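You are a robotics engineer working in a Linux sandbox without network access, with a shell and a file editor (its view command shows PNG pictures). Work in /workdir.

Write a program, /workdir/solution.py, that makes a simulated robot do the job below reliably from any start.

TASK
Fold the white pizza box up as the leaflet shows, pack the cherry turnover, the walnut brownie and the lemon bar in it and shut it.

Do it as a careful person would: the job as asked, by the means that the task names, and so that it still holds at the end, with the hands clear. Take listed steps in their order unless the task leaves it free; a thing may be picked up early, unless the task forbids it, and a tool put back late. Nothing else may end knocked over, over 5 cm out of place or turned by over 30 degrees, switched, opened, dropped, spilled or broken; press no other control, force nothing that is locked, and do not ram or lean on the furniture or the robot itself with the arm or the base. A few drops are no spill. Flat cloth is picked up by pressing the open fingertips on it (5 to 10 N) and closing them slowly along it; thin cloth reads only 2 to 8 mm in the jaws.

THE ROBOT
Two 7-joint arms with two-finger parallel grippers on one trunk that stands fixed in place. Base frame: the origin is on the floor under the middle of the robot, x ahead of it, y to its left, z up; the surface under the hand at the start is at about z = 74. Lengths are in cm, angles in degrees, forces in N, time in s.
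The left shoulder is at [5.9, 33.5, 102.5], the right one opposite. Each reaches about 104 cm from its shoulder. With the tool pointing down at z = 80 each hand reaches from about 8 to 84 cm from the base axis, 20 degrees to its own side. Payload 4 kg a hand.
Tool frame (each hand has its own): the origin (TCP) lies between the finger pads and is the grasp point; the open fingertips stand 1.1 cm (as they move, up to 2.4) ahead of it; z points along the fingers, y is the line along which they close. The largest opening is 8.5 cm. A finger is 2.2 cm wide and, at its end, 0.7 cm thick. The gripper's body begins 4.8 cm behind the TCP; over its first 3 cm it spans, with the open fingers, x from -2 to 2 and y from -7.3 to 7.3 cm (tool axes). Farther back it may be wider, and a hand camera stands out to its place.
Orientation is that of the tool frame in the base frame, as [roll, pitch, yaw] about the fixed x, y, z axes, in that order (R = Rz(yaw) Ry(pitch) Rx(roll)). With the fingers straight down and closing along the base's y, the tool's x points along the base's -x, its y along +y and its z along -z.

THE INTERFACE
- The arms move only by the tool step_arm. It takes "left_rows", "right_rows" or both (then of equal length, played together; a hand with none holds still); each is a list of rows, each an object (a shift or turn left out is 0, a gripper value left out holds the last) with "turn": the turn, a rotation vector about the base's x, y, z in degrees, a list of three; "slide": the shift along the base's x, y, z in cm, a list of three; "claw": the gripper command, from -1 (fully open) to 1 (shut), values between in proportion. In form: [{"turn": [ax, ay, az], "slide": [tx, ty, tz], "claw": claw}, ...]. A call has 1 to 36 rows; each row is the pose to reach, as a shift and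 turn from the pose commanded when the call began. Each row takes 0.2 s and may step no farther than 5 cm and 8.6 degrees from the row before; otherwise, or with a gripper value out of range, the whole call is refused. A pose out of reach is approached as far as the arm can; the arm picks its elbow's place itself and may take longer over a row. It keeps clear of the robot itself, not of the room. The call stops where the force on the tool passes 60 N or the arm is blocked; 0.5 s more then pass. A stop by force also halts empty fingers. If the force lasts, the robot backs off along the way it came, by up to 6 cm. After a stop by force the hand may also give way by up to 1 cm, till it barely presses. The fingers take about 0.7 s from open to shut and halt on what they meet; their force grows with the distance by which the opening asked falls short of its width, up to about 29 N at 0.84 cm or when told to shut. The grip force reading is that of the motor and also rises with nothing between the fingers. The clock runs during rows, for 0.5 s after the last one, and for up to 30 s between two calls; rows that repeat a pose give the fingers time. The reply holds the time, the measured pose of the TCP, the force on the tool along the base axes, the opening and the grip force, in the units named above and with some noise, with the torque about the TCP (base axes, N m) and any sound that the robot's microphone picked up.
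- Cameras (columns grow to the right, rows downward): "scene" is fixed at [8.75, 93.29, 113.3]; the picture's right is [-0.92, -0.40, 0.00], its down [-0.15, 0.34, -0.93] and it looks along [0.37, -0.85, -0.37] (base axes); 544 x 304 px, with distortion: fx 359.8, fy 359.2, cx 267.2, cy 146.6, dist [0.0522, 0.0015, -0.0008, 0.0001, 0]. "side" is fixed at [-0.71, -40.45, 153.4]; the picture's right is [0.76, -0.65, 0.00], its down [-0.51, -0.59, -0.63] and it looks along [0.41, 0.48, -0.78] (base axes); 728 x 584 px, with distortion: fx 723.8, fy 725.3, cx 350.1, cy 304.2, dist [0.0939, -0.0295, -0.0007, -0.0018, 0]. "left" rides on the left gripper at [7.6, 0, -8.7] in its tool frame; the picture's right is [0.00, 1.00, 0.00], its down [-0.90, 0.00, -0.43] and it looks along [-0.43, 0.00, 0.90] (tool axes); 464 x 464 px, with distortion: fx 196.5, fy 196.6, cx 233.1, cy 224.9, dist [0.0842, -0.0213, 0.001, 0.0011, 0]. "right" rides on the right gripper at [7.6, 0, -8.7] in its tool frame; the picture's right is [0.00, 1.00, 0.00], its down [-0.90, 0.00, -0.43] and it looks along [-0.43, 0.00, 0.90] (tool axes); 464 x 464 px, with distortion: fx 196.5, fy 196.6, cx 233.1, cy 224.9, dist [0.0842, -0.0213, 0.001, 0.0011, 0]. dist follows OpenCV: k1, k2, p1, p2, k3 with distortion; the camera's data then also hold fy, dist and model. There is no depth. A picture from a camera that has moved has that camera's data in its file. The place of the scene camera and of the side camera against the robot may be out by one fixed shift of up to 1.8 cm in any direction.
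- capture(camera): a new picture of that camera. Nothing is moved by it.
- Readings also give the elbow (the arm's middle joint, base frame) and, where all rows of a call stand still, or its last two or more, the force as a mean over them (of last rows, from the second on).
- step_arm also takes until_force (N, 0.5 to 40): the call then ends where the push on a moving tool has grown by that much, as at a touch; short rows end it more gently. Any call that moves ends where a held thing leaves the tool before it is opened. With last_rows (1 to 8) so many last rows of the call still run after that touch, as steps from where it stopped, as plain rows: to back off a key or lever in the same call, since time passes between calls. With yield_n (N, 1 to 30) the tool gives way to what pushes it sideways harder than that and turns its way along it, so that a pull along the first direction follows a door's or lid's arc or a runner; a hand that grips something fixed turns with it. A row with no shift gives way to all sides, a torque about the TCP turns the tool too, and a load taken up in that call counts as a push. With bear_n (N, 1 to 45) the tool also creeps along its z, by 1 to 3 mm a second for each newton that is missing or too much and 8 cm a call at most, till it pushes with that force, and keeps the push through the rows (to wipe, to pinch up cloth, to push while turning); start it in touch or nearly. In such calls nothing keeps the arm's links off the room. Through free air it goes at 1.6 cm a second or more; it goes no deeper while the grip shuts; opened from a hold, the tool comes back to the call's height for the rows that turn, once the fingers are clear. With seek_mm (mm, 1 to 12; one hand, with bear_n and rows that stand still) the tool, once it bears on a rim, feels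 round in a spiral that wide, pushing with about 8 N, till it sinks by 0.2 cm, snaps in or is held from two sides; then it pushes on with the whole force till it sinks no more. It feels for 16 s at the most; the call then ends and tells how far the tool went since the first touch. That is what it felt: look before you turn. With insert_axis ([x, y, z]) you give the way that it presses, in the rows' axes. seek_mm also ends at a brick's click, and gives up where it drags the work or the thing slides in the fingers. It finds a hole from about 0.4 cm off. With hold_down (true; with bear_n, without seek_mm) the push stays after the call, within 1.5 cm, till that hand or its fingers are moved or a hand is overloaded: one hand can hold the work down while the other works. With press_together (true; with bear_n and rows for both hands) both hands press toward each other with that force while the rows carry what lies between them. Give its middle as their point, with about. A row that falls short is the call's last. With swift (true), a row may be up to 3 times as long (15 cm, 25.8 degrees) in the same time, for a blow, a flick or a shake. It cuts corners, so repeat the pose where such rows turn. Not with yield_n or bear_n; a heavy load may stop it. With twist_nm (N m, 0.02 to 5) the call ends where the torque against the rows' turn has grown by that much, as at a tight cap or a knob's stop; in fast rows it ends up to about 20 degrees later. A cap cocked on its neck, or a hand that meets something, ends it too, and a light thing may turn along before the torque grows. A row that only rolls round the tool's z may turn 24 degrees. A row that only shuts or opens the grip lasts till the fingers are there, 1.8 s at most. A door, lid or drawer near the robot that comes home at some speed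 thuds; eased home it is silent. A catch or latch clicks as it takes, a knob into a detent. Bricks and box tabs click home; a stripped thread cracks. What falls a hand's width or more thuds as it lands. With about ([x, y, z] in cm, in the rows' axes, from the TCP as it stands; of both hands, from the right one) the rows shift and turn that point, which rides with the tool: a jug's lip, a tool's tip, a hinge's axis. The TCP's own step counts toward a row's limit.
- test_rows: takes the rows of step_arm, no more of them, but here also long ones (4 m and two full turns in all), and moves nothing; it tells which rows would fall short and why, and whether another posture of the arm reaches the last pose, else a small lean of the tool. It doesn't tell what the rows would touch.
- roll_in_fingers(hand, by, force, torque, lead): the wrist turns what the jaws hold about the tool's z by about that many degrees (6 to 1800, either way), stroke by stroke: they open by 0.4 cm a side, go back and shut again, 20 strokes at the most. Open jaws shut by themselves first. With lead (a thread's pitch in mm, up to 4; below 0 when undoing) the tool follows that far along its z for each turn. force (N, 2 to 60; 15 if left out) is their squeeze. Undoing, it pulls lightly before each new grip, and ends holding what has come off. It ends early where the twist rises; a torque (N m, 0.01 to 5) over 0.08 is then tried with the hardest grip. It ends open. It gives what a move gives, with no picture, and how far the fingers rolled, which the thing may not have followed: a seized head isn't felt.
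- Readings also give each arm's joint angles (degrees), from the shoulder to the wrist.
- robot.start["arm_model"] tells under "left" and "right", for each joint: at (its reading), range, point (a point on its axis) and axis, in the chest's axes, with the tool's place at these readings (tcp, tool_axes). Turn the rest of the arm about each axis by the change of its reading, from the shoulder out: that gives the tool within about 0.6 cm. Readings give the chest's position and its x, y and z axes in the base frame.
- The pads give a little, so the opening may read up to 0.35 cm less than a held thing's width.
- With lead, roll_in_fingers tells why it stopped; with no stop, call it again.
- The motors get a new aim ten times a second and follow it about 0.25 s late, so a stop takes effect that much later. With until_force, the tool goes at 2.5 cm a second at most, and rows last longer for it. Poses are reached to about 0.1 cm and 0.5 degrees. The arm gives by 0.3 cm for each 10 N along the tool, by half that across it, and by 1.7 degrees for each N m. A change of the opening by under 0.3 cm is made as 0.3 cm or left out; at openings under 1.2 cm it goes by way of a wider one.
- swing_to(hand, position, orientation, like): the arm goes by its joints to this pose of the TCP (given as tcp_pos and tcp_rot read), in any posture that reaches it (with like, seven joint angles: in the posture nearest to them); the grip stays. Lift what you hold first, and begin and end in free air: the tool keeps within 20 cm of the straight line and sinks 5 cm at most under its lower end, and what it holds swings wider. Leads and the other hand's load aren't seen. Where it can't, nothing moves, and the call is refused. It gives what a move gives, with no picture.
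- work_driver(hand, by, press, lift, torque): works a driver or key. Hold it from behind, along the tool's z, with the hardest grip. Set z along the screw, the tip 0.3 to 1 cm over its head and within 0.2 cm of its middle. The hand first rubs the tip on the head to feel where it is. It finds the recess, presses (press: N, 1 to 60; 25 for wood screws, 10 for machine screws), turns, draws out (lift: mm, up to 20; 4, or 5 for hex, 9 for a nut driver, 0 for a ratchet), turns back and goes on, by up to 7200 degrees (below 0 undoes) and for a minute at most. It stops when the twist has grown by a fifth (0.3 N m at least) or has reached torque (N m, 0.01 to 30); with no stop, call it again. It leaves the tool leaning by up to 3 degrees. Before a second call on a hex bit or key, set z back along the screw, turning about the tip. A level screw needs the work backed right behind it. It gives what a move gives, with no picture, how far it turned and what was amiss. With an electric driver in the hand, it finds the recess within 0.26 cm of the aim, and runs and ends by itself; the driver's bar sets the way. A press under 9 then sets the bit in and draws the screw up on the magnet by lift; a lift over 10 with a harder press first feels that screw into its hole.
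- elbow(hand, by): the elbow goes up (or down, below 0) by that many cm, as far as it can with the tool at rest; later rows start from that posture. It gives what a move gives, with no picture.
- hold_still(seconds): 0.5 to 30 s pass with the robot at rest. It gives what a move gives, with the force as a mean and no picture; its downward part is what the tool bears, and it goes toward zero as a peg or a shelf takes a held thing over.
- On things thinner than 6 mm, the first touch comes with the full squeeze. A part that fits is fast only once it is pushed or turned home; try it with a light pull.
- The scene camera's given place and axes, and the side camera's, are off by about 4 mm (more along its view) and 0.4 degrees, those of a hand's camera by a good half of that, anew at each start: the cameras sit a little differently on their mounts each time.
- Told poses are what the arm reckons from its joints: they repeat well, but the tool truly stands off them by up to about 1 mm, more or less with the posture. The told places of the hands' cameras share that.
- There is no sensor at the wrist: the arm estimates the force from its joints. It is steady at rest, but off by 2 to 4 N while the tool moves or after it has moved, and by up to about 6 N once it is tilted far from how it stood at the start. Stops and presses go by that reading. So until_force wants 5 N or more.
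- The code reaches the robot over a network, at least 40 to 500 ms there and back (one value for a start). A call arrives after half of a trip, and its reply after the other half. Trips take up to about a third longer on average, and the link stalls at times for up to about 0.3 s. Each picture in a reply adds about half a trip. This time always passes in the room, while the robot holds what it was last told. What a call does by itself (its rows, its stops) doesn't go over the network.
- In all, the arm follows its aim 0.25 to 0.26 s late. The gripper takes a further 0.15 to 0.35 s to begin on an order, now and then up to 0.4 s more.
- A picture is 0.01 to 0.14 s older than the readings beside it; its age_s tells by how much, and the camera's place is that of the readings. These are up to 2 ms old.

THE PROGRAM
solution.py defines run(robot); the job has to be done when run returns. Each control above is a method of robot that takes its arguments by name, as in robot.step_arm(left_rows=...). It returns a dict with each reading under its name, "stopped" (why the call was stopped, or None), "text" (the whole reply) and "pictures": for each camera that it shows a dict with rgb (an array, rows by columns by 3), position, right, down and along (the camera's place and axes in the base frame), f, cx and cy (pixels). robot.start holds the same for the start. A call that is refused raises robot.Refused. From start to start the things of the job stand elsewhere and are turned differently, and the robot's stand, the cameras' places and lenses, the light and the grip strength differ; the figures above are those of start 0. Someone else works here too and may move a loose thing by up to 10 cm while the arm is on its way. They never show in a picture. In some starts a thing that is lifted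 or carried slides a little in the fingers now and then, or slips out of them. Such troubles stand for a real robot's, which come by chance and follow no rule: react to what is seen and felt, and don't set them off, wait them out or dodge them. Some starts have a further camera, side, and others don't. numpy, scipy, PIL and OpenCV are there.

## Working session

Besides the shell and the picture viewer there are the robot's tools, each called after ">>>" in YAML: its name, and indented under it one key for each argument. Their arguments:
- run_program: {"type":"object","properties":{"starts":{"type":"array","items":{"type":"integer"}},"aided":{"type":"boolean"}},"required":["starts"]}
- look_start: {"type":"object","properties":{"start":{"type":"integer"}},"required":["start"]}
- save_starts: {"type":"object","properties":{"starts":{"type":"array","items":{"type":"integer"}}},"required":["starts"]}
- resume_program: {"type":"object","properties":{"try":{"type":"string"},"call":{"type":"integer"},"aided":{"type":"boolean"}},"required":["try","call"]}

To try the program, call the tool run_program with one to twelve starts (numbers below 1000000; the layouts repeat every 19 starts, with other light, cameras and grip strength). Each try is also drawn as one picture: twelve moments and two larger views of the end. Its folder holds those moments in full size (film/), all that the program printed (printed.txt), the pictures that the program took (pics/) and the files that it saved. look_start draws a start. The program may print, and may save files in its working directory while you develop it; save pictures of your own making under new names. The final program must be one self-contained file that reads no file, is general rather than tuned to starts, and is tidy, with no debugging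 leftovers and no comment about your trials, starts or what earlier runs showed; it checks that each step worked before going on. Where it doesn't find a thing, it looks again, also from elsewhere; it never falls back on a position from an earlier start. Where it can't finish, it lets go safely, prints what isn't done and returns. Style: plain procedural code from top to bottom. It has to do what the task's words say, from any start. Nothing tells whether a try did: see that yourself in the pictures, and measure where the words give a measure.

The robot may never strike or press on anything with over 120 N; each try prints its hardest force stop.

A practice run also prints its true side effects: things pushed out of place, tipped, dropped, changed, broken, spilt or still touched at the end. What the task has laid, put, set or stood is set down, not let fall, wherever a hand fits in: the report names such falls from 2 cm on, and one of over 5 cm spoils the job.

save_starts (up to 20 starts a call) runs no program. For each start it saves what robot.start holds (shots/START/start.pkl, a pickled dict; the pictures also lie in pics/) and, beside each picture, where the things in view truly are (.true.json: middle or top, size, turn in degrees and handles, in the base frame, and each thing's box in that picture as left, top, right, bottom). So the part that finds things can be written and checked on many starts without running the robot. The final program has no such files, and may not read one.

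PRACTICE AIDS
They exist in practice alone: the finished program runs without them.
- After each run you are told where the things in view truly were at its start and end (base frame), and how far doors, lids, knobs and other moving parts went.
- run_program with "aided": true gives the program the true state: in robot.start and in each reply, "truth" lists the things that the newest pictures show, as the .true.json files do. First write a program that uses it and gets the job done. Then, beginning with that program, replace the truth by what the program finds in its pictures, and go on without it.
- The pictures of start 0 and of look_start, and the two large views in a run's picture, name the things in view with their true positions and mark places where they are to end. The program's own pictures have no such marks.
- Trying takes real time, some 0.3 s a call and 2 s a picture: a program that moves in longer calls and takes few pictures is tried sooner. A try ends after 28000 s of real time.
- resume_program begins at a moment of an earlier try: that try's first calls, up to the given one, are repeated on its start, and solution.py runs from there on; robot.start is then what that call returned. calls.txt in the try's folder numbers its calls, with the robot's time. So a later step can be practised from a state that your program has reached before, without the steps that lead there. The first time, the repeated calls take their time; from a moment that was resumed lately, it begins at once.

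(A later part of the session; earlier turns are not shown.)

>>> run_program:
  starts: [219,220,221,222,223,224,225,226,227]
  aided: false

```text
start 219: the program ran to its end; ended at 1240 s after 457 calls; force stops 0; side effects: none; picture: runs/052_start219/film.png
truly, at the start (base frame, cm): white pizza box middle [48.9, 23.5, 74.1], turned 20.0 degrees; cherry turnover middle [55.4, -8.6, 75.0], turned 44.0 degrees; white pizza box inside top [48.8, 23.7, 74.3], turned 20.0 degrees; walnut brownie middle [39.4, -4.1, 74.9], turned 51.0 degrees; lemon bar middle [67.2, -7.5, 75.0], turned 76.0 degrees; white pizza box back wall middle [44.8, 34.9, 74.1], turned to -0.0 degrees (shut 90.0, open 0.0); white pizza box left back ear middle [34.0, 31.0, 74.1], turned to 0.0 degrees (shut 90.0, open 0.0); white pizza box left side middle [38.0, 19.6, 74.1], turned to 0.0 degrees (shut 90.0, open 0.0); white pizza box left front ear middle [42.1, 8.1, 74.1], turned to -0.0 degrees (shut 90.0, open 0.0); white pizza box right back ear middle [55.7, 38.7, 74.1], turned to 0.0 degrees (shut 90.0, open 0.0); white pizza box right side middle [59.8, 27.4, 74.1], turned to 0.0 degrees (shut 90.0, open 0.0); white pizza box inner wall middle [54.7, 7.0, 74.1], turned to 0.0 degrees (shut 90.0, open 0.0); white pizza box lid middle [40.9, 45.8, 74.1], turned to 0.0 degrees (shut 90.0, open 0.0); white pizza box wall top middle [53.8, 9.6, 74.1], turned to -0.0 degrees (shut 90.0, open 0.0); white pizza box front wall middle [52.9, 12.2, 74.1], turned to -0.0 degrees (shut 90.0, open 0.0); white pizza box left lid wing middle [30.9, 42.5, 74.1], turned to 0.0 degrees (shut 90.0, open 0.0)
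truly, at the end (base frame, cm): white pizza box middle [45.7, 9.9, 74.1], turned 1.0 degrees; cherry turnover middle [45.7, 5.8, 75.3], turned 2.0 degrees; white pizza box inside top [45.7, 10.1, 74.3], turned 1.0 degrees; walnut brownie middle [48.9, 13.4, 75.2], turned 92.0 degrees; lemon bar middle [42.1, 13.2, 75.3], turned 91.0 degrees; white pizza box wall top middle [46.0, 0.6, 79.0], turned to 88.3 degrees (shut 90.0, open 0.0); white pizza box lid middle [45.7, 10.4, 78.6], turned to 91.9 degrees (shut 90.0, open 0.0); white pizza box inner wall middle [45.9, 1.0, 76.6], turned to 90.8 degrees (shut 90.0, open 0.0); white pizza box front wall middle [46.0, 0.3, 76.6], turned to 89.4 degrees (shut 90.0, open 0.0); white pizza box lid flap middle [45.9, 1.3, 76.3], turned to 88.3 degrees (shut 90.0, open 0.0); white pizza box left front ear middle [39.7, 0.5, 76.6], turned to 89.6 degrees (shut 90.0, open 0.0); white pizza box right front ear middle [52.2, 0.7, 76.6], turned to 89.6 degrees (shut 90.0, open 0.0); white pizza box left lid wing middle [37.0, 10.0, 76.7], turned to 89.7 degrees (shut 90.0, open 0.0); white pizza box right lid wing middle [54.5, 10.4, 76.7], turned to 87.8 degrees (shut 90.0, open 0.0); white pizza box left side middle [36.6, 9.7, 76.6], turned to 89.6 degrees (shut 90.0, open 0.0); white pizza box right side middle [54.9, 10.2, 76.6], turned to 89.6 degrees (shut 90.0, open 0.0)
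truly, parts that move: white pizza box back wall turns from 90 (shut) to 0 (open) degrees: -0 at the start, -1 to 90.6 on the way, 90.2 at the end; white pizza box left back ear turns from 90 (shut) to 0 (open) degrees: 0 at the start, -27.9 to 157.7 on the way, 93.1 at the end; white pizza box left side turns from 90 (shut) to 0 (open) degrees: 0 at the start, 0 to 146.5 on the way, 89.6 at the end; white pizza box left front ear turns from 90 (shut) to 0 (open) degrees: -0 at the start, -27.9 to 138.9 on the way, 89.6 at the end; white pizza box right back ear turns from 90 (shut) to 0 (open) degrees: 0 at the start, -44.1 to 158.7 on the way, 94.2 at the end; white pizza box right side turns from 90 (shut) to 0 (open) degrees: 0 at the start, 0 to 150.5 on the way, 89.6 at the end; white pizza box inner wall turns from 90 (shut) to 0 (open) degrees: 0 at the start, 0 to 121 on the way, 90.8 at the end; white pizza box lid turns from 90 (shut) to 0 (open) degrees: 0 at the start, -1.1 to 91.9 on the way, 91.9 at the end
The box is folded, packed and shut.

start 220: the program ran to its end; ended at 1219 s after 480 calls; force stops 0; side effects: none; picture: runs/052_start220/film.png
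truly, at the start (base frame, cm): white pizza box middle [42.0, 21.1, 74.1], turned 12.0 degrees; cherry turnover middle [41.9, -18.9, 75.0], turned 76.0 degrees; white pizza box inside top [42.0, 21.3, 74.3], turned 12.0 degrees; walnut brownie middle [57.5, -11.7, 74.9], turned -32.0 degrees; lemon bar middle [56.5, -0.6, 75.0], turned -59.0 degrees; white pizza box right side middle [53.3, 23.4, 74.1], turned to 0.0 degrees (shut 90.0, open 0.0); white pizza box right back ear middle [50.9, 35.2, 74.1], turned to 0.0 degrees (shut 90.0, open 0.0); white pizza box back wall middle [39.6, 32.9, 74.1], turned to -0.0 degrees (shut 90.0, open 0.0); white pizza box right front ear middle [55.8, 11.4, 74.1], turned to -0.0 degrees (shut 90.0, open 0.0); white pizza box front wall middle [44.4, 9.3, 74.1], turned to -0.0 degrees (shut 90.0, open 0.0); box leaflet middle [75.9, 21.8, 87.3], turned -84.0 degrees; white pizza box wall top middle [45.0, 6.6, 74.1], turned to -0.0 degrees (shut 90.0, open 0.0); white pizza box left side middle [30.7, 18.8, 74.1], turned to 0.0 degrees (shut 90.0, open 0.0); white pizza box inner wall middle [45.5, 3.9, 74.1], turned to 0.0 degrees (shut 90.0, open 0.0); white pizza box left back ear middle [28.3, 30.5, 74.1], turned to 0.0 degrees (shut 90.0, open 0.0); white pizza box right lid wing middle [47.6, 46.7, 74.1], turned to 0.0 degrees (shut 90.0, open 0.0)
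truly, at the end (base frame, cm): white pizza box middle [46.1, 7.7, 74.1], turned -2.0 degrees; cherry turnover middle [45.7, 3.6, 75.3], turned -2.0 degrees; white pizza box inside top [46.1, 7.9, 74.3], turned -2.0 degrees; walnut brownie middle [49.6, 10.7, 75.2], turned -93.0 degrees; lemon bar middle [42.8, 11.2, 75.3], turned -93.0 degrees; white pizza box wall top middle [45.8, -1.6, 78.9], turned to 90.9 degrees (shut 90.0, open 0.0); white pizza box lid middle [46.2, 8.2, 78.6], turned to 92.3 degrees (shut 90.0, open 0.0); white pizza box inner wall middle [45.8, -1.2, 76.6], turned to 88.2 degrees (shut 90.0, open 0.0); white pizza box front wall middle [45.8, -2.0, 76.6], turned to 89.4 degrees (shut 90.0, open 0.0); white pizza box lid flap middle [45.8, -0.9, 76.3], turned to 87.8 degrees (shut 90.0, open 0.0); white pizza box left front ear middle [39.6, -1.4, 76.6], turned to 89.6 degrees (shut 90.0, open 0.0); white pizza box right front ear middle [52.0, -1.9, 76.6], turned to 89.6 degrees (shut 90.0, open 0.0); white pizza box left lid wing middle [37.4, 8.3, 76.7], turned to 87.8 degrees (shut 90.0, open 0.0); white pizza box right lid wing middle [54.9, 7.7, 76.7], turned to 87.8 degrees (shut 90.0, open 0.0); white pizza box left side middle [37.0, 8.1, 76.6], turned to 89.8 degrees (shut 90.0, open 0.0); white pizza box right side middle [55.3, 7.4, 76.6], turned to 89.6 degrees (shut 90.0, open 0.0)
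truly, parts that move: white pizza box right side turns from 90 (shut) to 0 (open) degrees: 0 at the start, 0 to 152.1 on the way, 89.6 at the end; white pizza box right back ear turns from 90 (shut) to 0 (open) degrees: 0 at the start, -50.2 to 158.4 on the way, 93.6 at the end; white pizza box back wall turns from 90 (shut) to 0 (open) degrees: -0 at the start, -1 to 90.7 on the way, 89.7 at the end; white pizza box right front ear turns from 90 (shut) to 0 (open) degrees: -0 at the start, -50.3 to 137.7 on the way, 89.6 at the end; white pizza box front wall turns from 90 (shut) to 0 (open) degrees: -0 at the start, -0 to 91.2 on the way, 89.4 at the end; white pizza box wall top turns from 90 (shut) to 0 (open) degrees: -0 at the start, -0 to 94.8 on the way, 90.9 at the end; white pizza box left side turns from 90 (shut) to 0 (open) degrees: 0 at the start, 0 to 146.6 on the way, 89.8 at the end; white pizza box inner wall turns from 90 (shut) to 0 (open) degrees: 0 at the start, 0 to 116.5 on the way, 88.2 at the end
The box is folded, packed and shut.

start 221: the program ran to its end; ended at 1203 s after 470 calls; force stops 0; side effects: none; picture: runs/052_start221/film.png
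truly, at the start (base frame, cm): white pizza box middle [39.3, 22.3, 74.1], turned -4.0 degrees; cherry turnover middle [40.2, -22.5, 75.0], turned -134.0 degrees; white pizza box inside top [39.3, 22.4, 74.3], turned -4.0 degrees; walnut brownie middle [39.1, -6.6, 74.9], turned -120.0 degrees; lemon bar middle [61.2, -10.9, 75.0], turned 160.0 degrees; white pizza box right side middle [50.8, 21.5, 74.1], turned to 0.0 degrees (shut 90.0, open 0.0); white pizza box right back ear middle [51.6, 33.5, 74.1], turned to 0.0 degrees (shut 90.0, open 0.0); white pizza box back wall middle [40.1, 34.3, 74.1], turned to -0.0 degrees (shut 90.0, open 0.0); white pizza box right front ear middle [50.0, 9.3, 74.1], turned to -0.0 degrees (shut 90.0, open 0.0); box leaflet middle [76.1, 20.9, 87.3], turned -96.0 degrees; white pizza box front wall middle [38.5, 10.2, 74.1], turned to -0.0 degrees (shut 90.0, open 0.0); white pizza box inner wall middle [38.1, 4.8, 74.1], turned to 0.0 degrees (shut 90.0, open 0.0); white pizza box wall top middle [38.3, 7.5, 74.1], turned to -0.0 degrees (shut 90.0, open 0.0); white pizza box left side middle [27.7, 23.0, 74.1], turned to 0.0 degrees (shut 90.0, open 0.0); white pizza box right lid wing middle [51.4, 45.5, 74.1], turned to 0.0 degrees (shut 90.0, open 0.0); white pizza box left back ear middle [28.5, 35.0, 74.1], turned to 0.0 degrees (shut 90.0, open 0.0)
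truly, at the end (base frame, cm): white pizza box middle [46.0, 7.9, 74.1], turned 0.0 degrees; cherry turnover middle [45.9, 3.7, 75.3], turned -180.0 degrees; white pizza box inside top [46.0, 8.0, 74.3], turned 0.0 degrees; walnut brownie middle [49.5, 11.1, 75.2], turned -90.0 degrees; lemon bar middle [42.7, 11.3, 75.3], turned 89.0 degrees; white pizza box wall top middle [46.0, -1.5, 78.9], turned to 92.4 degrees (shut 90.0, open 0.0); white pizza box lid middle [46.0, 8.4, 78.6], turned to 92.7 degrees (shut 90.0, open 0.0); white pizza box inner wall middle [46.0, -1.1, 76.6], turned to 86.7 degrees (shut 90.0, open 0.0); white pizza box front wall middle [46.0, -1.8, 76.6], turned to 89.4 degrees (shut 90.0, open 0.0); white pizza box lid flap middle [46.0, -0.7, 76.3], turned to 87.4 degrees (shut 90.0, open 0.0); white pizza box right front ear middle [52.2, -1.5, 76.6], turned to 89.6 degrees (shut 90.0, open 0.0); white pizza box left front ear middle [39.7, -1.5, 76.6], turned to 89.6 degrees (shut 90.0, open 0.0); white pizza box right lid wing middle [54.8, 8.1, 76.7], turned to 87.8 degrees (shut 90.0, open 0.0); white pizza box left lid wing middle [37.2, 8.2, 76.7], turned to 88.0 degrees (shut 90.0, open 0.0); white pizza box right side middle [55.1, 7.8, 76.6], turned to 89.6 degrees (shut 90.0, open 0.0); white pizza box left side middle [36.8, 7.9, 76.6], turned to 89.8 degrees (shut 90.0, open 0.0)
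truly, parts that move: white pizza box right side turns from 90 (shut) to 0 (open) degrees: 0 at the start, 0 to 146.5 on the way, 89.6 at the end; white pizza box right back ear turns from 90 (shut) to 0 (open) degrees: 0 at the start, -27.9 to 157.3 on the way, 93.3 at the end; white pizza box back wall turns from 90 (shut) to 0 (open) degrees: -0 at the start, -1.4 to 90.6 on the way, 89.4 at the end; white pizza box right front ear turns from 90 (shut) to 0 (open) degrees: -0 at the start, -27.9 to 137.5 on the way, 89.6 at the end; white pizza box front wall turns from 90 (shut) to 0 (open) degrees: -0 at the start, -0 to 90.8 on the way, 89.4 at the end; white pizza box inner wall turns from 90 (shut) to 0 (open) degrees: 0 at the start, 0 to 101 on the way, 86.7 at the end; white pizza box wall top turns from 90 (shut) to 0 (open) degrees: -0 at the start, -0 to 97.1 on the way, 92.4 at the end; white pizza box left side turns from 90 (shut) to 0 (open) degrees: 0 at the start, 0 to 153.1 on the way, 89.8 at the end
The box is folded, packed and shut.

start 222: the program ran to its end; ended at 1226 s after 492 calls; force stops 0; side effects: none; picture: runs/052_start222/film.png
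truly, at the start (base frame, cm): white pizza box middle [59.7, 16.3, 74.1], turned -4.0 degrees; cherry turnover middle [47.0, -12.2, 75.0], turned 15.0 degrees; white pizza box inside top [59.7, 16.4, 74.3], turned -4.0 degrees; walnut brownie middle [39.8, -2.2, 74.9], turned -112.0 degrees; lemon bar middle [66.3, -22.1, 75.0], turned 66.0 degrees; white pizza box left side middle [48.2, 17.0, 74.1], turned to 0.0 degrees (shut 90.0, open 0.0); white pizza box left back ear middle [49.0, 29.0, 74.1], turned to 0.0 degrees (shut 90.0, open 0.0); white pizza box back wall middle [60.5, 28.3, 74.1], turned to -0.0 degrees (shut 90.0, open 0.0); white pizza box left front ear middle [47.4, 4.8, 74.1], turned to -0.0 degrees (shut 90.0, open 0.0); white pizza box front wall middle [58.9, 4.2, 74.1], turned to -0.0 degrees (shut 90.0, open 0.0); white pizza box wall top middle [58.8, 1.5, 74.1], turned to -0.0 degrees (shut 90.0, open 0.0); white pizza box inner wall middle [58.6, -1.2, 74.1], turned to 0.0 degrees (shut 90.0, open 0.0); white pizza box right side middle [71.3, 15.5, 74.1], turned to 0.0 degrees (shut 90.0, open 0.0); white pizza box left lid wing middle [50.7, 40.9, 74.1], turned to 0.0 degrees (shut 90.0, open 0.0); white pizza box right back ear middle [72.0, 27.5, 74.1], turned to 0.0 degrees (shut 90.0, open 0.0); white pizza box lid middle [61.3, 39.8, 74.1], turned to 0.0 degrees (shut 90.0, open 0.0)
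truly, at the end (base frame, cm): white pizza box middle [46.0, 7.9, 74.1], turned 0.0 degrees; cherry turnover middle [46.0, 3.8, 75.3], turned 1.0 degrees; white pizza box inside top [46.0, 8.1, 74.3], turned 0.0 degrees; walnut brownie middle [49.4, 11.3, 75.2], turned -90.0 degrees; lemon bar middle [42.6, 11.3, 75.3], turned 90.0 degrees; white pizza box wall top middle [46.1, -1.4, 79.0], turned to 88.3 degrees (shut 90.0, open 0.0); white pizza box lid middle [46.0, 8.5, 78.6], turned to 92.6 degrees (shut 90.0, open 0.0); white pizza box inner wall middle [46.1, -1.1, 76.6], turned to 90.9 degrees (shut 90.0, open 0.0); white pizza box front wall middle [46.1, -1.8, 76.6], turned to 89.4 degrees (shut 90.0, open 0.0); white pizza box lid flap middle [46.1, -0.7, 76.3], turned to 87.5 degrees (shut 90.0, open 0.0); white pizza box left front ear middle [39.9, -1.5, 76.6], turned to 89.6 degrees (shut 90.0, open 0.0); white pizza box right front ear middle [52.3, -1.4, 76.6], turned to 89.6 degrees (shut 90.0, open 0.0); white pizza box left lid wing middle [37.3, 8.2, 76.7], turned to 87.8 degrees (shut 90.0, open 0.0); white pizza box right lid wing middle [54.8, 8.3, 76.7], turned to 87.8 degrees (shut 90.0, open 0.0); white pizza box left side middle [36.9, 7.9, 76.6], turned to 89.7 degrees (shut 90.0, open 0.0); white pizza box right side middle [55.2, 8.0, 76.6], turned to 89.6 degrees (shut 90.0, open 0.0)
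truly, parts that move: white pizza box left side turns from 90 (shut) to 0 (open) degrees: 0 at the start, 0 to 146.5 on the way, 89.7 at the end; white pizza box left back ear turns from 90 (shut) to 0 (open) degrees: 0 at the start, -27.9 to 159.1 on the way, 94.4 at the end; white pizza box back wall turns from 90 (shut) to 0 (open) degrees: -0 at the start, -1.1 to 90.6 on the way, 89.5 at the end; white pizza box left front ear turns from 90 (shut) to 0 (open) degrees: -0 at the start, -27.9 to 137.5 on the way, 89.6 at the end; white pizza box front wall turns from 90 (shut) to 0 (open) degrees: -0 at the start, -0 to 91.8 on the way, 89.4 at the end; white pizza box wall top turns from 90 (shut) to 0 (open) degrees: -0 at the start, -0 to 92.5 on the way, 88.3 at the end; white pizza box inner wall turns from 90 (shut) to 0 (open) degrees: 0 at the start, 0 to 122.5 on the way, 90.9 at the end; white pizza box right side turns from 90 (shut) to 0 (open) degrees: 0 at the start, 0 to 146.7 on the way, 89.6 at the end
While packing the cherry turnover: the pastry has slipped out of the fingers.
The box is folded, packed and shut.

start 223: the program ran to its end; ended at 1320 s after 444 calls; force stops 0; side effects: none; picture: runs/052_start223/film.png
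truly, at the start (base frame, cm): white pizza box middle [51.4, 12.1, 74.1], turned 10.0 degrees; cherry turnover middle [36.0, -24.5, 75.0], turned -105.0 degrees; white pizza box inside top [51.3, 12.2, 74.3], turned 10.0 degrees; walnut brownie middle [44.1, -21.7, 74.9], turned 64.0 degrees; lemon bar middle [63.5, -20.5, 75.0], turned -20.0 degrees; white pizza box right side middle [62.7, 14.1, 74.1], turned to 0.0 degrees (shut 90.0, open 0.0); white pizza box front wall middle [53.5, 0.2, 74.1], turned to -0.0 degrees (shut 90.0, open 0.0); white pizza box back wall middle [49.2, 24.0, 74.1], turned to -0.0 degrees (shut 90.0, open 0.0); white pizza box left side middle [40.0, 10.0, 74.1], turned to 0.0 degrees (shut 90.0, open 0.0); white pizza box wall top middle [54.0, -2.5, 74.1], turned to -0.0 degrees (shut 90.0, open 0.0); white pizza box right front ear middle [64.9, 2.1, 74.1], turned to -0.0 degrees (shut 90.0, open 0.0); white pizza box right back ear middle [60.6, 25.9, 74.1], turned to 0.0 degrees (shut 90.0, open 0.0); white pizza box inner wall middle [54.5, -5.2, 74.1], turned to 0.0 degrees (shut 90.0, open 0.0); white pizza box left front ear middle [42.2, -2.0, 74.1], turned to -0.0 degrees (shut 90.0, open 0.0); white pizza box left back ear middle [37.9, 21.8, 74.1], turned to 0.0 degrees (shut 90.0, open 0.0); box leaflet middle [83.4, 18.0, 87.3], turned -84.0 degrees
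truly, at the end (base frame, cm): white pizza box middle [47.3, 7.5, 74.1], turned 1.0 degrees; cherry turnover middle [47.4, 3.6, 75.3], turned -178.0 degrees; white pizza box inside top [47.3, 7.7, 74.3], turned 1.0 degrees; walnut brownie middle [50.7, 10.9, 75.2], turned 91.0 degrees; lemon bar middle [43.9, 10.9, 75.3], turned -88.0 degrees; white pizza box wall top middle [47.6, -1.8, 78.9], turned to 92.0 degrees (shut 90.0, open 0.0); white pizza box lid middle [47.3, 8.0, 78.6], turned to 92.3 degrees (shut 90.0, open 0.0); white pizza box inner wall middle [47.6, -1.4, 76.6], turned to 87.1 degrees (shut 90.0, open 0.0); white pizza box front wall middle [47.6, -2.2, 76.6], turned to 89.4 degrees (shut 90.0, open 0.0); white pizza box lid flap middle [47.6, -1.1, 76.3], turned to 87.9 degrees (shut 90.0, open 0.0); white pizza box left front ear middle [41.3, -2.0, 76.6], turned to 89.6 degrees (shut 90.0, open 0.0); white pizza box right front ear middle [53.8, -1.7, 76.5], turned to 89.6 degrees (shut 90.0, open 0.0); white pizza box left lid wing middle [38.6, 7.6, 76.7], turned to 87.8 degrees (shut 90.0, open 0.0); white pizza box right lid wing middle [56.1, 8.0, 76.7], turned to 87.9 degrees (shut 90.0, open 0.0); white pizza box left side middle [38.2, 7.3, 76.6], turned to 89.9 degrees (shut 90.0, open 0.0); white pizza box right side middle [56.5, 7.7, 76.6], turned to 90.2 degrees (shut 90.0, open 0.0)
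truly, parts that move: white pizza box right side turns from 90 (shut) to 0 (open) degrees: 0 at the start, 0 to 153 on the way, 90.2 at the end; white pizza box front wall turns from 90 (shut) to 0 (open) degrees: -0 at the start, -0 to 90.9 on the way, 89.4 at the end; white pizza box back wall turns from 90 (shut) to 0 (open) degrees: -0 at the start, -0.8 to 90.7 on the way, 89.7 at the end; white pizza box left side turns from 90 (shut) to 0 (open) degrees: 0 at the start, 0 to 147.8 on the way, 89.9 at the end; white pizza box wall top turns from 90 (shut) to 0 (open) degrees: -0 at the start, -0 to 98.3 on the way, 92 at the end; white pizza box right front ear turns from 90 (shut) to 0 (open) degrees: -0 at the start, -53.4 to 140.5 on the way, 89.6 at the end; white pizza box right back ear turns from 90 (shut) to 0 (open) degrees: 0 at the start, -53.4 to 161.4 on the way, 95.5 at the end; white pizza box inner wall turns from 90 (shut) to 0 (open) degrees: 0 at the start, 0 to 109.5 on the way, 87.1 at the end
The box is folded, packed and shut.

start 224: the program ran to its end; ended at 1200 s after 489 calls; force stops 0; side effects: none; picture: runs/052_start224/film.png
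truly, at the start (base frame, cm): white pizza box middle [41.2, 18.2, 74.1], turned 3.0 degrees; cherry turnover middle [46.7, -14.7, 75.0], turned 89.0 degrees; white pizza box inside top [41.1, 18.4, 74.3], turned 3.0 degrees; walnut brownie middle [56.2, -25.7, 74.9], turned 160.0 degrees; lemon bar middle [59.6, -14.1, 75.0], turned 112.0 degrees; white pizza box right side middle [52.7, 18.9, 74.1], turned to 0.0 degrees (shut 90.0, open 0.0); white pizza box right back ear middle [52.0, 30.9, 74.1], turned to 0.0 degrees (shut 90.0, open 0.0); white pizza box back wall middle [40.5, 30.3, 74.1], turned to -0.0 degrees (shut 90.0, open 0.0); white pizza box right front ear middle [53.4, 6.6, 74.1], turned to -0.0 degrees (shut 90.0, open 0.0); white pizza box front wall middle [41.8, 6.1, 74.1], turned to -0.0 degrees (shut 90.0, open 0.0); white pizza box wall top middle [42.0, 3.4, 74.1], turned to -0.0 degrees (shut 90.0, open 0.0); box leaflet middle [76.8, 27.9, 87.3], turned -86.0 degrees; white pizza box left side middle [29.6, 17.5, 74.1], turned to 0.0 degrees (shut 90.0, open 0.0); white pizza box inner wall middle [42.2, 0.7, 74.1], turned to 0.0 degrees (shut 90.0, open 0.0); white pizza box right lid wing middle [50.4, 42.7, 74.1], turned to 0.0 degrees (shut 90.0, open 0.0); white pizza box left back ear middle [28.9, 29.6, 74.1], turned to 0.0 degrees (shut 90.0, open 0.0)
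truly, at the end (base frame, cm): white pizza box middle [47.3, 8.0, 74.1], turned 0.0 degrees; cherry turnover middle [47.2, 4.1, 75.3], turned -1.0 degrees; white pizza box inside top [47.3, 8.2, 74.3], turned 0.0 degrees; walnut brownie middle [50.7, 11.2, 75.2], turned 89.0 degrees; lemon bar middle [43.9, 11.4, 75.3], turned 90.0 degrees; white pizza box wall top middle [47.2, -1.3, 79.0], turned to 89.0 degrees (shut 90.0, open 0.0); white pizza box lid middle [47.3, 8.5, 78.6], turned to 92.1 degrees (shut 90.0, open 0.0); white pizza box inner wall middle [47.2, -1.0, 76.6], turned to 90.2 degrees (shut 90.0, open 0.0); white pizza box front wall middle [47.2, -1.7, 76.6], turned to 89.4 degrees (shut 90.0, open 0.0); white pizza box lid flap middle [47.2, -0.6, 76.3], turned to 88.1 degrees (shut 90.0, open 0.0); white pizza box left front ear middle [41.0, -1.3, 76.6], turned to 89.6 degrees (shut 90.0, open 0.0); white pizza box right front ear middle [53.5, -1.4, 76.6], turned to 89.6 degrees (shut 90.0, open 0.0); white pizza box left lid wing middle [38.5, 8.3, 76.7], turned to 87.8 degrees (shut 90.0, open 0.0); white pizza box right lid wing middle [56.1, 8.2, 76.7], turned to 88.0 degrees (shut 90.0, open 0.0); white pizza box left side middle [38.1, 8.1, 76.6], turned to 89.6 degrees (shut 90.0, open 0.0); white pizza box right side middle [56.5, 8.0, 76.6], turned to 89.6 degrees (shut 90.0, open 0.0)
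truly, parts that move: white pizza box right side turns from 90 (shut) to 0 (open) degrees: 0 at the start, 0 to 150.1 on the way, 89.6 at the end; white pizza box right back ear turns from 90 (shut) to 0 (open) degrees: 0 at the start, -42.6 to 160.8 on the way, 95.1 at the end; white pizza box back wall turns from 90 (shut) to 0 (open) degrees: -0 at the start, -0.9 to 90.7 on the way, 89.9 at the end; white pizza box right front ear turns from 90 (shut) to 0 (open) degrees: -0 at the start, -42.6 to 139.6 on the way, 89.6 at the end; white pizza box front wall turns from 90 (shut) to 0 (open) degrees: -0 at the start, -0 to 91.1 on the way, 89.4 at the end; white pizza box wall top turns from 90 (shut) to 0 (open) degrees: -0 at the start, -0 to 93.4 on the way, 89 at the end; white pizza box left side turns from 90 (shut) to 0 (open) degrees: 0 at the start, 0 to 149.8 on the way, 89.6 at the end; white pizza box inner wall turns from 90 (shut) to 0 (open) degrees: 0 at the start, 0 to 120 on the way, 90.2 at the end
While packing the lemon bar: the pastry has slipped out of the fingers.
The box is folded, packed and shut.

start 225: the program ran to its end; ended at 1227 s after 441 calls; force stops 0; side effects: none; picture: runs/052_start225/film.png
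truly, at the start (base frame, cm): white pizza box middle [44.9, 13.5, 74.1], turned 0.0 degrees; cherry turnover middle [43.8, -27.5, 75.0], turned 160.0 degrees; white pizza box inside top [44.9, 13.7, 74.3], turned 0.0 degrees; walnut brownie middle [62.3, -9.3, 74.9], turned 40.0 degrees; lemon bar middle [64.5, -24.0, 75.0], turned -130.0 degrees; white pizza box left side middle [33.4, 13.5, 74.1], turned to 0.0 degrees (shut 90.0, open 0.0); white pizza box front wall middle [45.0, 1.5, 74.1], turned to -0.0 degrees (shut 90.0, open 0.0); white pizza box right side middle [56.5, 13.6, 74.1], turned to 0.0 degrees (shut 90.0, open 0.0); white pizza box back wall middle [44.9, 25.6, 74.1], turned to -0.0 degrees (shut 90.0, open 0.0); white pizza box wall top middle [45.0, -1.3, 74.1], turned to -0.0 degrees (shut 90.0, open 0.0); white pizza box left front ear middle [33.5, 1.2, 74.1], turned to -0.0 degrees (shut 90.0, open 0.0); white pizza box inner wall middle [45.1, -4.0, 74.1], turned to 0.0 degrees (shut 90.0, open 0.0); white pizza box left back ear middle [33.3, 25.5, 74.1], turned to 0.0 degrees (shut 90.0, open 0.0); white pizza box right front ear middle [56.6, 1.4, 74.1], turned to -0.0 degrees (shut 90.0, open 0.0); white pizza box right back ear middle [56.4, 25.6, 74.1], turned to 0.0 degrees (shut 90.0, open 0.0); white pizza box lid middle [44.8, 37.2, 74.1], turned to 0.0 degrees (shut 90.0, open 0.0)
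truly, at the end (base frame, cm): white pizza box middle [47.2, 7.8, 74.1], turned -1.0 degrees; cherry turnover middle [47.4, 3.7, 75.3], turned 179.0 degrees; white pizza box inside top [47.2, 7.9, 74.3], turned -1.0 degrees; walnut brownie middle [50.7, 10.9, 75.2], turned 89.0 degrees; lemon bar middle [43.8, 11.2, 75.3], turned -91.0 degrees; white pizza box wall top middle [47.1, -1.6, 79.0], turned to 88.9 degrees (shut 90.0, open 0.0); white pizza box lid middle [47.2, 8.4, 78.9], turned to 92.4 degrees (shut 90.0, open 0.0); white pizza box lid flap middle [47.1, -0.8, 76.9], turned to 87.4 degrees (shut 90.0, open 0.0); white pizza box inner wall middle [47.1, -1.2, 76.6], turned to 90.2 degrees (shut 90.0, open 0.0); white pizza box front wall middle [47.1, -1.9, 76.6], turned to 89.4 degrees (shut 90.0, open 0.0); white pizza box left front ear middle [40.8, -1.5, 76.6], turned to 89.6 degrees (shut 90.0, open 0.0); white pizza box right front ear middle [53.3, -1.7, 76.6], turned to 89.6 degrees (shut 90.0, open 0.0); white pizza box left lid wing middle [38.5, 8.3, 77.0], turned to 88.2 degrees (shut 90.0, open 0.0); white pizza box right lid wing middle [56.0, 8.0, 77.0], turned to 87.9 degrees (shut 90.0, open 0.0); white pizza box left side middle [38.1, 7.9, 76.6], turned to 89.6 degrees (shut 90.0, open 0.0); white pizza box right side middle [56.4, 7.6, 76.6], turned to 89.6 degrees (shut 90.0, open 0.0)
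truly, parts that move: white pizza box left side turns from 90 (shut) to 0 (open) degrees: 0 at the start, 0 to 148.6 on the way, 89.6 at the end; white pizza box front wall turns from 90 (shut) to 0 (open) degrees: -0 at the start, -0 to 91.2 on the way, 89.4 at the end; white pizza box right side turns from 90 (shut) to 0 (open) degrees: 0 at the start, 0 to 148.4 on the way, 89.6 at the end; white pizza box back wall turns from 90 (shut) to 0 (open) degrees: -0 at the start, -0.7 to 90.6 on the way, 87.9 at the end; white pizza box wall top turns from 90 (shut) to 0 (open) degrees: -0 at the start, -0 to 93.7 on the way, 88.9 at the end; white pizza box left front ear turns from 90 (shut) to 0 (open) degrees: -0 at the start, -36.7 to 139.6 on the way, 89.6 at the end; white pizza box inner wall turns from 90 (shut) to 0 (open) degrees: 0 at the start, 0 to 120.2 on the way, 90.2 at the end; white pizza box left back ear turns from 90 (shut) to 0 (open) degrees: 0 at the start, -36.7 to 159.9 on the way, 94.7 at the end
The box is folded, packed and shut.

start 226: the program ran to its end; ended at 1184 s after 457 calls; force stops 0; side effects: none; picture: runs/052_start226/film.png
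truly, at the start (base frame, cm): white pizza box middle [44.7, 24.3, 74.1], turned 16.0 degrees; cherry turnover middle [40.6, -6.7, 75.0], turned 170.0 degrees; white pizza box inside top [44.6, 24.5, 74.3], turned 16.0 degrees; walnut brownie middle [53.3, -17.8, 74.9], turned -118.0 degrees; lemon bar middle [65.7, -7.3, 75.0], turned 7.0 degrees; white pizza box right side middle [55.8, 27.4, 74.1], turned to 0.0 degrees (shut 90.0, open 0.0); white pizza box back wall middle [41.5, 36.0, 74.1], turned to -0.0 degrees (shut 90.0, open 0.0); white pizza box right back ear middle [52.6, 39.0, 74.1], turned to 0.0 degrees (shut 90.0, open 0.0); white pizza box front wall middle [47.9, 12.7, 74.1], turned to -0.0 degrees (shut 90.0, open 0.0); white pizza box left side middle [33.5, 21.2, 74.1], turned to 0.0 degrees (shut 90.0, open 0.0); white pizza box right front ear middle [59.1, 15.6, 74.1], turned to -0.0 degrees (shut 90.0, open 0.0); white pizza box wall top middle [48.7, 10.1, 74.1], turned to -0.0 degrees (shut 90.0, open 0.0); white pizza box left back ear middle [30.3, 32.8, 74.1], turned to 0.0 degrees (shut 90.0, open 0.0); white pizza box inner wall middle [49.4, 7.5, 74.1], turned to 0.0 degrees (shut 90.0, open 0.0); white pizza box left front ear middle [36.8, 9.4, 74.1], turned to -0.0 degrees (shut 90.0, open 0.0); box leaflet middle [77.7, 27.6, 87.3], turned -100.0 degrees
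truly, at the end (base frame, cm): white pizza box middle [46.1, 12.1, 74.1], turned 0.0 degrees; cherry turnover middle [46.0, 8.1, 75.3], turned 180.0 degrees; white pizza box inside top [46.1, 12.2, 74.3], turned 0.0 degrees; walnut brownie middle [49.4, 15.4, 75.2], turned -90.0 degrees; lemon bar middle [42.7, 15.8, 75.3], turned -90.0 degrees; white pizza box wall top middle [46.1, 2.7, 78.9], turned to 91.9 degrees (shut 90.0, open 0.0); white pizza box lid middle [46.1, 12.6, 78.6], turned to 92.4 degrees (shut 90.0, open 0.0); white pizza box inner wall middle [46.1, 3.1, 76.6], turned to 87.3 degrees (shut 90.0, open 0.0); white pizza box front wall middle [46.1, 2.4, 76.6], turned to 89.4 degrees (shut 90.0, open 0.0); white pizza box lid flap middle [46.1, 3.5, 76.3], turned to 87.7 degrees (shut 90.0, open 0.0); white pizza box left front ear middle [39.8, 2.7, 76.6], turned to 89.6 degrees (shut 90.0, open 0.0); white pizza box right front ear middle [52.3, 2.7, 76.6], turned to 89.6 degrees (shut 90.0, open 0.0); white pizza box right lid wing middle [54.9, 12.3, 76.7], turned to 87.8 degrees (shut 90.0, open 0.0); white pizza box left lid wing middle [37.3, 12.3, 76.7], turned to 87.8 degrees (shut 90.0, open 0.0); white pizza box right side middle [55.2, 12.1, 76.6], turned to 90.0 degrees (shut 90.0, open 0.0); white pizza box left side middle [36.9, 12.1, 76.6], turned to 89.9 degrees (shut 90.0, open 0.0)
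truly, parts that move: white pizza box right side turns from 90 (shut) to 0 (open) degrees: 0 at the start, 0 to 153.1 on the way, 90 at the end; white pizza box back wall turns from 90 (shut) to 0 (open) degrees: -0 at the start, -0.8 to 90.6 on the way, 89.7 at the end; white pizza box right back ear turns from 90 (shut) to 0 (open) degrees: 0 at the start, -53.6 to 160.6 on the way, 94.8 at the end; white pizza box front wall turns from 90 (shut) to 0 (open) degrees: -0 at the start, -0 to 90.8 on the way, 89.4 at the end; white pizza box left side turns from 90 (shut) to 0 (open) degrees: 0 at the start, 0 to 149.5 on the way, 89.9 at the end; white pizza box right front ear turns from 90 (shut) to 0 (open) degrees: -0 at the start, -53.6 to 141.9 on the way, 89.6 at the end; white pizza box wall top turns from 90 (shut) to 0 (open) degrees: -0 at the start, -0 to 94.3 on the way, 91.9 at the end; white pizza box left back ear turns from 90 (shut) to 0 (open) degrees: 0 at the start, -40.2 to 158.2 on the way, 93.7 at the end
The box is folded, packed and shut.

start 227: the program ran to its end; ended at 1171 s after 455 calls; force stops 0; side effects: none; picture: runs/052_start227/film.png
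truly, at the start (base frame, cm): white pizza box middle [52.6, 15.0, 74.1], turned -24.0 degrees; cherry turnover middle [44.0, -24.8, 75.0], turned 26.0 degrees; white pizza box inside top [52.7, 15.1, 74.3], turned -24.0 degrees; walnut brownie middle [41.4, -12.0, 74.9], turned -164.0 degrees; lemon bar middle [53.2, -16.8, 75.0], turned 4.0 degrees; white pizza box front wall middle [47.7, 3.9, 74.1], turned to -0.0 degrees (shut 90.0, open 0.0); white pizza box left front ear middle [37.1, 8.5, 74.1], turned to -0.0 degrees (shut 90.0, open 0.0); white pizza box left side middle [42.1, 19.7, 74.1], turned to 0.0 degrees (shut 90.0, open 0.0); white pizza box wall top middle [46.6, 1.4, 74.1], turned to -0.0 degrees (shut 90.0, open 0.0); white pizza box inner wall middle [45.5, -1.0, 74.1], turned to 0.0 degrees (shut 90.0, open 0.0); white pizza box right front ear middle [58.2, -0.9, 74.1], turned to -0.0 degrees (shut 90.0, open 0.0); white pizza box right side middle [63.2, 10.3, 74.1], turned to 0.0 degrees (shut 90.0, open 0.0); white pizza box left back ear middle [47.0, 30.7, 74.1], turned to 0.0 degrees (shut 90.0, open 0.0); white pizza box back wall middle [57.5, 26.0, 74.1], turned to -0.0 degrees (shut 90.0, open 0.0); white pizza box right back ear middle [68.1, 21.3, 74.1], turned to 0.0 degrees (shut 90.0, open 0.0); white pizza box lid middle [62.2, 36.6, 74.1], turned to 0.0 degrees (shut 90.0, open 0.0)
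truly, at the end (base frame, cm): white pizza box middle [47.2, 7.6, 74.1], turned -1.0 degrees; cherry turnover middle [46.9, 3.7, 75.3], turned -1.0 degrees; white pizza box inside top [47.2, 7.8, 74.3], turned -1.0 degrees; walnut brownie middle [50.7, 11.0, 75.2], turned 89.0 degrees; lemon bar middle [43.9, 11.2, 75.3], turned -91.0 degrees; white pizza box wall top middle [47.0, -1.7, 78.9], turned to 92.4 degrees (shut 90.0, open 0.0); white pizza box lid middle [47.2, 8.3, 78.9], turned to 92.2 degrees (shut 90.0, open 0.0); white pizza box lid flap middle [47.0, -0.9, 76.9], turned to 87.5 degrees (shut 90.0, open 0.0); white pizza box inner wall middle [47.0, -1.3, 76.6], turned to 86.8 degrees (shut 90.0, open 0.0); white pizza box front wall middle [47.0, -2.0, 76.6], turned to 89.4 degrees (shut 90.0, open 0.0); white pizza box left front ear middle [40.8, -1.6, 76.6], turned to 89.6 degrees (shut 90.0, open 0.0); white pizza box right front ear middle [53.2, -1.8, 76.5], turned to 89.6 degrees (shut 90.0, open 0.0); white pizza box right lid wing middle [56.0, 7.8, 77.0], turned to 87.9 degrees (shut 90.0, open 0.0); white pizza box left lid wing middle [38.4, 8.1, 77.0], turned to 87.9 degrees (shut 90.0, open 0.0); white pizza box right side middle [56.3, 7.5, 76.6], turned to 90.0 degrees (shut 90.0, open 0.0); white pizza box left side middle [38.0, 7.8, 76.6], turned to 89.7 degrees (shut 90.0, open 0.0)
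truly, parts that move: white pizza box front wall turns from 90 (shut) to 0 (open) degrees: -0 at the start, -0 to 90.7 on the way, 89.4 at the end; white pizza box left front ear turns from 90 (shut) to 0 (open) degrees: -0 at the start, -28.8 to 141.6 on the way, 89.6 at the end; white pizza box left side turns from 90 (shut) to 0 (open) degrees: 0 at the start, 0 to 146.9 on the way, 89.7 at the end; white pizza box wall top turns from 90 (shut) to 0 (open) degrees: -0 at the start, -0 to 98 on the way, 92.4 at the end; white pizza box inner wall turns from 90 (shut) to 0 (open) degrees: 0 at the start, 0 to 108.2 on the way, 86.8 at the end; white pizza box right front ear turns from 90 (shut) to 0 (open) degrees: -0 at the start, -59.4 to 141.5 on the way, 89.6 at the end; white pizza box right side turns from 90 (shut) to 0 (open) degrees: 0 at the start, 0 to 154.8 on the way, 90 at the end; white pizza box left back ear turns from 90 (shut) to 0 (open) degrees: 0 at the start, -28.7 to 159.3 on the way, 94.4 at the end
The box is folded, packed and shut.
```

>>> run_program:
  starts: [228,229,230,231,232,233,234,235,236,237]
  aided: false

```text
start 228: the program ran to its end; ended at 1293 s after 474 calls; force stops 0; side effects: none; picture: runs/053_start228/film.png
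truly, at the start (base frame, cm): white pizza box middle [41.2, 11.9, 74.1], turned 20.0 degrees; cherry turnover middle [27.7, -21.0, 75.0], turned 103.0 degrees; white pizza box inside top [41.2, 12.1, 74.3], turned 20.0 degrees; walnut brownie middle [63.4, -14.2, 74.9], turned 1.0 degrees; lemon bar middle [38.1, -19.2, 75.0], turned -53.0 degrees; white pizza box right side middle [52.1, 15.9, 74.1], turned to 0.0 degrees (shut 90.0, open 0.0); white pizza box front wall middle [45.4, 0.6, 74.1], turned to -0.0 degrees (shut 90.0, open 0.0); white pizza box wall top middle [46.3, -2.0, 74.1], turned to -0.0 degrees (shut 90.0, open 0.0); white pizza box right front ear middle [56.3, 4.4, 74.1], turned to -0.0 degrees (shut 90.0, open 0.0); white pizza box back wall middle [37.1, 23.3, 74.1], turned to -0.0 degrees (shut 90.0, open 0.0); white pizza box left side middle [30.4, 8.0, 74.1], turned to 0.0 degrees (shut 90.0, open 0.0); white pizza box inner wall middle [47.2, -4.5, 74.1], turned to 0.0 degrees (shut 90.0, open 0.0); white pizza box right back ear middle [48.0, 27.2, 74.1], turned to 0.0 degrees (shut 90.0, open 0.0); white pizza box left front ear middle [34.6, -3.5, 74.1], turned to -0.0 degrees (shut 90.0, open 0.0); box leaflet middle [73.0, 14.5, 87.3], turned -98.0 degrees; white pizza box left back ear middle [26.3, 19.3, 74.1], turned to 0.0 degrees (shut 90.0, open 0.0)
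truly, at the end (base frame, cm): white pizza box middle [46.1, 8.0, 74.1], turned -1.0 degrees; cherry turnover middle [46.2, 4.2, 75.3], turned 179.0 degrees; white pizza box inside top [46.1, 8.1, 74.3], turned -1.0 degrees; walnut brownie middle [49.6, 11.3, 75.2], turned -91.0 degrees; lemon bar middle [42.7, 11.5, 75.3], turned -91.0 degrees; white pizza box wall top middle [45.9, -1.4, 78.9], turned to 92.2 degrees (shut 90.0, open 0.0); white pizza box lid middle [46.1, 8.6, 78.9], turned to 92.3 degrees (shut 90.0, open 0.0); white pizza box lid flap middle [46.0, -0.6, 76.9], turned to 87.4 degrees (shut 90.0, open 0.0); white pizza box inner wall middle [45.9, -1.0, 76.6], turned to 86.9 degrees (shut 90.0, open 0.0); white pizza box front wall middle [45.9, -1.7, 76.6], turned to 89.4 degrees (shut 90.0, open 0.0); white pizza box left front ear middle [39.7, -1.3, 76.6], turned to 89.6 degrees (shut 90.0, open 0.0); white pizza box right front ear middle [52.2, -1.4, 76.6], turned to 89.6 degrees (shut 90.0, open 0.0); white pizza box left lid wing middle [37.3, 8.4, 77.0], turned to 88.4 degrees (shut 90.0, open 0.0); white pizza box right lid wing middle [54.8, 8.2, 77.0], turned to 88.3 degrees (shut 90.0, open 0.0); white pizza box left side middle [36.9, 8.1, 76.6], turned to 89.6 degrees (shut 90.0, open 0.0); white pizza box right side middle [55.2, 7.9, 76.6], turned to 89.8 degrees (shut 90.0, open 0.0)
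truly, parts that move: white pizza box right side turns from 90 (shut) to 0 (open) degrees: 0 at the start, 0 to 154.9 on the way, 89.8 at the end; white pizza box front wall turns from 90 (shut) to 0 (open) degrees: -0 at the start, -0 to 90.7 on the way, 89.4 at the end; white pizza box wall top turns from 90 (shut) to 0 (open) degrees: -0 at the start, -0 to 98.3 on the way, 92.2 at the end; white pizza box right front ear turns from 90 (shut) to 0 (open) degrees: -0 at the start, -59.7 to 142.8 on the way, 89.6 at the end; white pizza box back wall turns from 90 (shut) to 0 (open) degrees: -0 at the start, -1.1 to 90.7 on the way, 88 at the end; white pizza box left side turns from 90 (shut) to 0 (open) degrees: 0 at the start, 0 to 148.5 on the way, 89.6 at the end; white pizza box inner wall turns from 90 (shut) to 0 (open) degrees: 0 at the start, 0 to 108.9 on the way, 86.9 at the end; white pizza box right back ear turns from 90 (shut) to 0 (open) degrees: 0 at the start, -59.6 to 161.4 on the way, 95.9 at the end
The box is folded, packed and shut.

start 229: the program ran to its end; ended at 1339 s after 495 calls; force stops 0; side effects: none; picture: runs/053_start229/film.png
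truly, at the start (base frame, cm): white pizza box middle [34.6, 7.1, 74.1], turned 7.0 degrees; cherry turnover middle [38.0, -21.1, 75.0], turned 106.0 degrees; white pizza box inside top [34.6, 7.3, 74.3], turned 7.0 degrees; walnut brownie middle [61.3, -6.0, 74.9], turned 180.0 degrees; lemon bar middle [48.1, -19.4, 75.0], turned -24.0 degrees; white pizza box right side middle [46.1, 8.5, 74.1], turned to 0.0 degrees (shut 90.0, open 0.0); white pizza box right back ear middle [44.7, 20.4, 74.1], turned to 0.0 degrees (shut 90.0, open 0.0); box leaflet middle [67.7, 21.9, 87.3], turned -87.0 degrees; white pizza box back wall middle [33.2, 19.1, 74.1], turned to -0.0 degrees (shut 90.0, open 0.0); white pizza box right front ear middle [47.5, -3.7, 74.1], turned to -0.0 degrees (shut 90.0, open 0.0); white pizza box inner wall middle [36.7, -10.3, 74.1], turned to 0.0 degrees (shut 90.0, open 0.0); white pizza box front wall middle [36.0, -4.9, 74.1], turned to -0.0 degrees (shut 90.0, open 0.0); white pizza box wall top middle [36.4, -7.6, 74.1], turned to -0.0 degrees (shut 90.0, open 0.0); white pizza box right lid wing middle [42.3, 32.2, 74.1], turned to 0.0 degrees (shut 90.0, open 0.0); white pizza box left side middle [23.1, 5.8, 74.1], turned to 0.0 degrees (shut 90.0, open 0.0); white pizza box lid middle [31.8, 30.6, 74.1], turned to 0.0 degrees (shut 90.0, open 0.0)
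truly, at the end (base frame, cm): white pizza box middle [41.0, 7.8, 74.1], turned 1.0 degrees; cherry turnover middle [41.2, 3.7, 75.3], turned -179.0 degrees; white pizza box inside top [41.0, 8.0, 74.3], turned 1.0 degrees; walnut brownie middle [44.4, 11.1, 75.2], turned 92.0 degrees; lemon bar middle [37.6, 11.2, 75.3], turned -89.0 degrees; white pizza box wall top middle [41.2, -1.5, 78.9], turned to 92.1 degrees (shut 90.0, open 0.0); white pizza box lid middle [41.0, 8.5, 78.9], turned to 92.6 degrees (shut 90.0, open 0.0); white pizza box lid flap middle [41.2, -0.7, 76.8], turned to 87.2 degrees (shut 90.0, open 0.0); white pizza box inner wall middle [41.2, -1.1, 76.6], turned to 87.1 degrees (shut 90.0, open 0.0); white pizza box front wall middle [41.2, -1.9, 76.6], turned to 89.4 degrees (shut 90.0, open 0.0); white pizza box left front ear middle [34.9, -1.6, 76.6], turned to 89.6 degrees (shut 90.0, open 0.0); white pizza box right front ear middle [47.4, -1.4, 76.5], turned to 89.6 degrees (shut 90.0, open 0.0); white pizza box left lid wing middle [32.3, 8.0, 77.0], turned to 87.9 degrees (shut 90.0, open 0.0); white pizza box right lid wing middle [49.8, 8.3, 77.0], turned to 87.9 degrees (shut 90.0, open 0.0); white pizza box left side middle [31.9, 7.7, 76.6], turned to 89.6 degrees (shut 90.0, open 0.0); white pizza box right side middle [50.2, 8.0, 76.6], turned to 90.2 degrees (shut 90.0, open 0.0)
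truly, parts that move: white pizza box right side turns from 90 (shut) to 0 (open) degrees: 0 at the start, 0 to 152.6 on the way, 90.2 at the end; white pizza box right back ear turns from 90 (shut) to 0 (open) degrees: 0 at the start, -51.9 to 159.8 on the way, 94.4 at the end; white pizza box back wall turns from 90 (shut) to 0 (open) degrees: -0 at the start, -0.9 to 90.7 on the way, 88 at the end; white pizza box right front ear turns from 90 (shut) to 0 (open) degrees: -0 at the start, -51.9 to 141.9 on the way, 89.6 at the end; white pizza box inner wall turns from 90 (shut) to 0 (open) degrees: 0 at the start, 0 to 108.5 on the way, 87.1 at the end; white pizza box front wall turns from 90 (shut) to 0 (open) degrees: -0 at the start, -0 to 90.8 on the way, 89.4 at the end; white pizza box wall top turns from 90 (shut) to 0 (open) degrees: -0 at the start, -0 to 97.6 on the way, 92.1 at the end; white pizza box right lid wing turns from 90 (shut) to 0 (open) degrees: 0 at the start, 0 to 146.7 on the way, 87.9 at the end
The box is folded, packed and shut.

start 230: the program ran to its end; ended at 1216 s after 472 calls; force stops 0; side effects: none; picture: runs/053_start230/film.png
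truly, at the start (base frame, cm): white pizza box middle [58.9, 25.8, 74.1], turned 25.0 degrees; cherry turnover middle [41.6, -15.9, 75.0], turned -150.0 degrees; white pizza box inside top [58.8, 26.0, 74.3], turned 25.0 degrees; walnut brownie middle [54.9, -23.3, 74.9], turned -125.0 degrees; lemon bar middle [56.2, -2.3, 75.0], turned 88.0 degrees; white pizza box back wall middle [53.8, 36.8, 74.1], turned to -0.0 degrees (shut 90.0, open 0.0); white pizza box left back ear middle [43.3, 31.9, 74.1], turned to 0.0 degrees (shut 90.0, open 0.0); white pizza box lid middle [48.9, 47.3, 74.1], turned to 0.0 degrees (shut 90.0, open 0.0); white pizza box right back ear middle [64.3, 41.6, 74.1], turned to 0.0 degrees (shut 90.0, open 0.0); white pizza box left side middle [48.4, 21.0, 74.1], turned to 0.0 degrees (shut 90.0, open 0.0); white pizza box left lid wing middle [39.2, 43.1, 74.1], turned to 0.0 degrees (shut 90.0, open 0.0); white pizza box right side middle [69.4, 30.7, 74.1], turned to 0.0 degrees (shut 90.0, open 0.0); white pizza box right lid wing middle [58.4, 52.0, 74.1], turned to 0.0 degrees (shut 90.0, open 0.0); white pizza box front wall middle [63.9, 14.9, 74.1], turned to -0.0 degrees (shut 90.0, open 0.0); white pizza box lid flap middle [44.3, 57.3, 74.1], turned to 0.0 degrees (shut 90.0, open 0.0); white pizza box left front ear middle [53.5, 9.9, 74.1], turned to -0.0 degrees (shut 90.0, open 0.0)
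truly, at the end (base frame, cm): white pizza box middle [45.9, 7.9, 74.1], turned 0.0 degrees; cherry turnover middle [45.9, 3.8, 75.3], turned -180.0 degrees; white pizza box inside top [45.9, 8.1, 74.3], turned 0.0 degrees; walnut brownie middle [49.4, 11.2, 75.2], turned -90.0 degrees; lemon bar middle [42.5, 11.4, 75.3], turned 90.0 degrees; white pizza box wall top middle [46.0, -1.4, 78.9], turned to 90.6 degrees (shut 90.0, open 0.0); white pizza box lid middle [45.9, 8.4, 78.6], turned to 92.6 degrees (shut 90.0, open 0.0); white pizza box inner wall middle [46.0, -1.1, 76.6], turned to 88.5 degrees (shut 90.0, open 0.0); white pizza box front wall middle [46.0, -1.8, 76.6], turned to 89.4 degrees (shut 90.0, open 0.0); white pizza box lid flap middle [46.0, -0.7, 76.3], turned to 87.5 degrees (shut 90.0, open 0.0); white pizza box left front ear middle [39.7, -1.5, 76.6], turned to 89.6 degrees (shut 90.0, open 0.0); white pizza box right front ear middle [52.2, -1.4, 76.6], turned to 89.6 degrees (shut 90.0, open 0.0); white pizza box left lid wing middle [37.2, 8.2, 76.7], turned to 87.8 degrees (shut 90.0, open 0.0); white pizza box right lid wing middle [54.7, 8.2, 76.7], turned to 87.8 degrees (shut 90.0, open 0.0); white pizza box left side middle [36.8, 7.9, 76.6], turned to 89.6 degrees (shut 90.0, open 0.0); white pizza box right side middle [55.1, 7.9, 76.6], turned to 89.6 degrees (shut 90.0, open 0.0)
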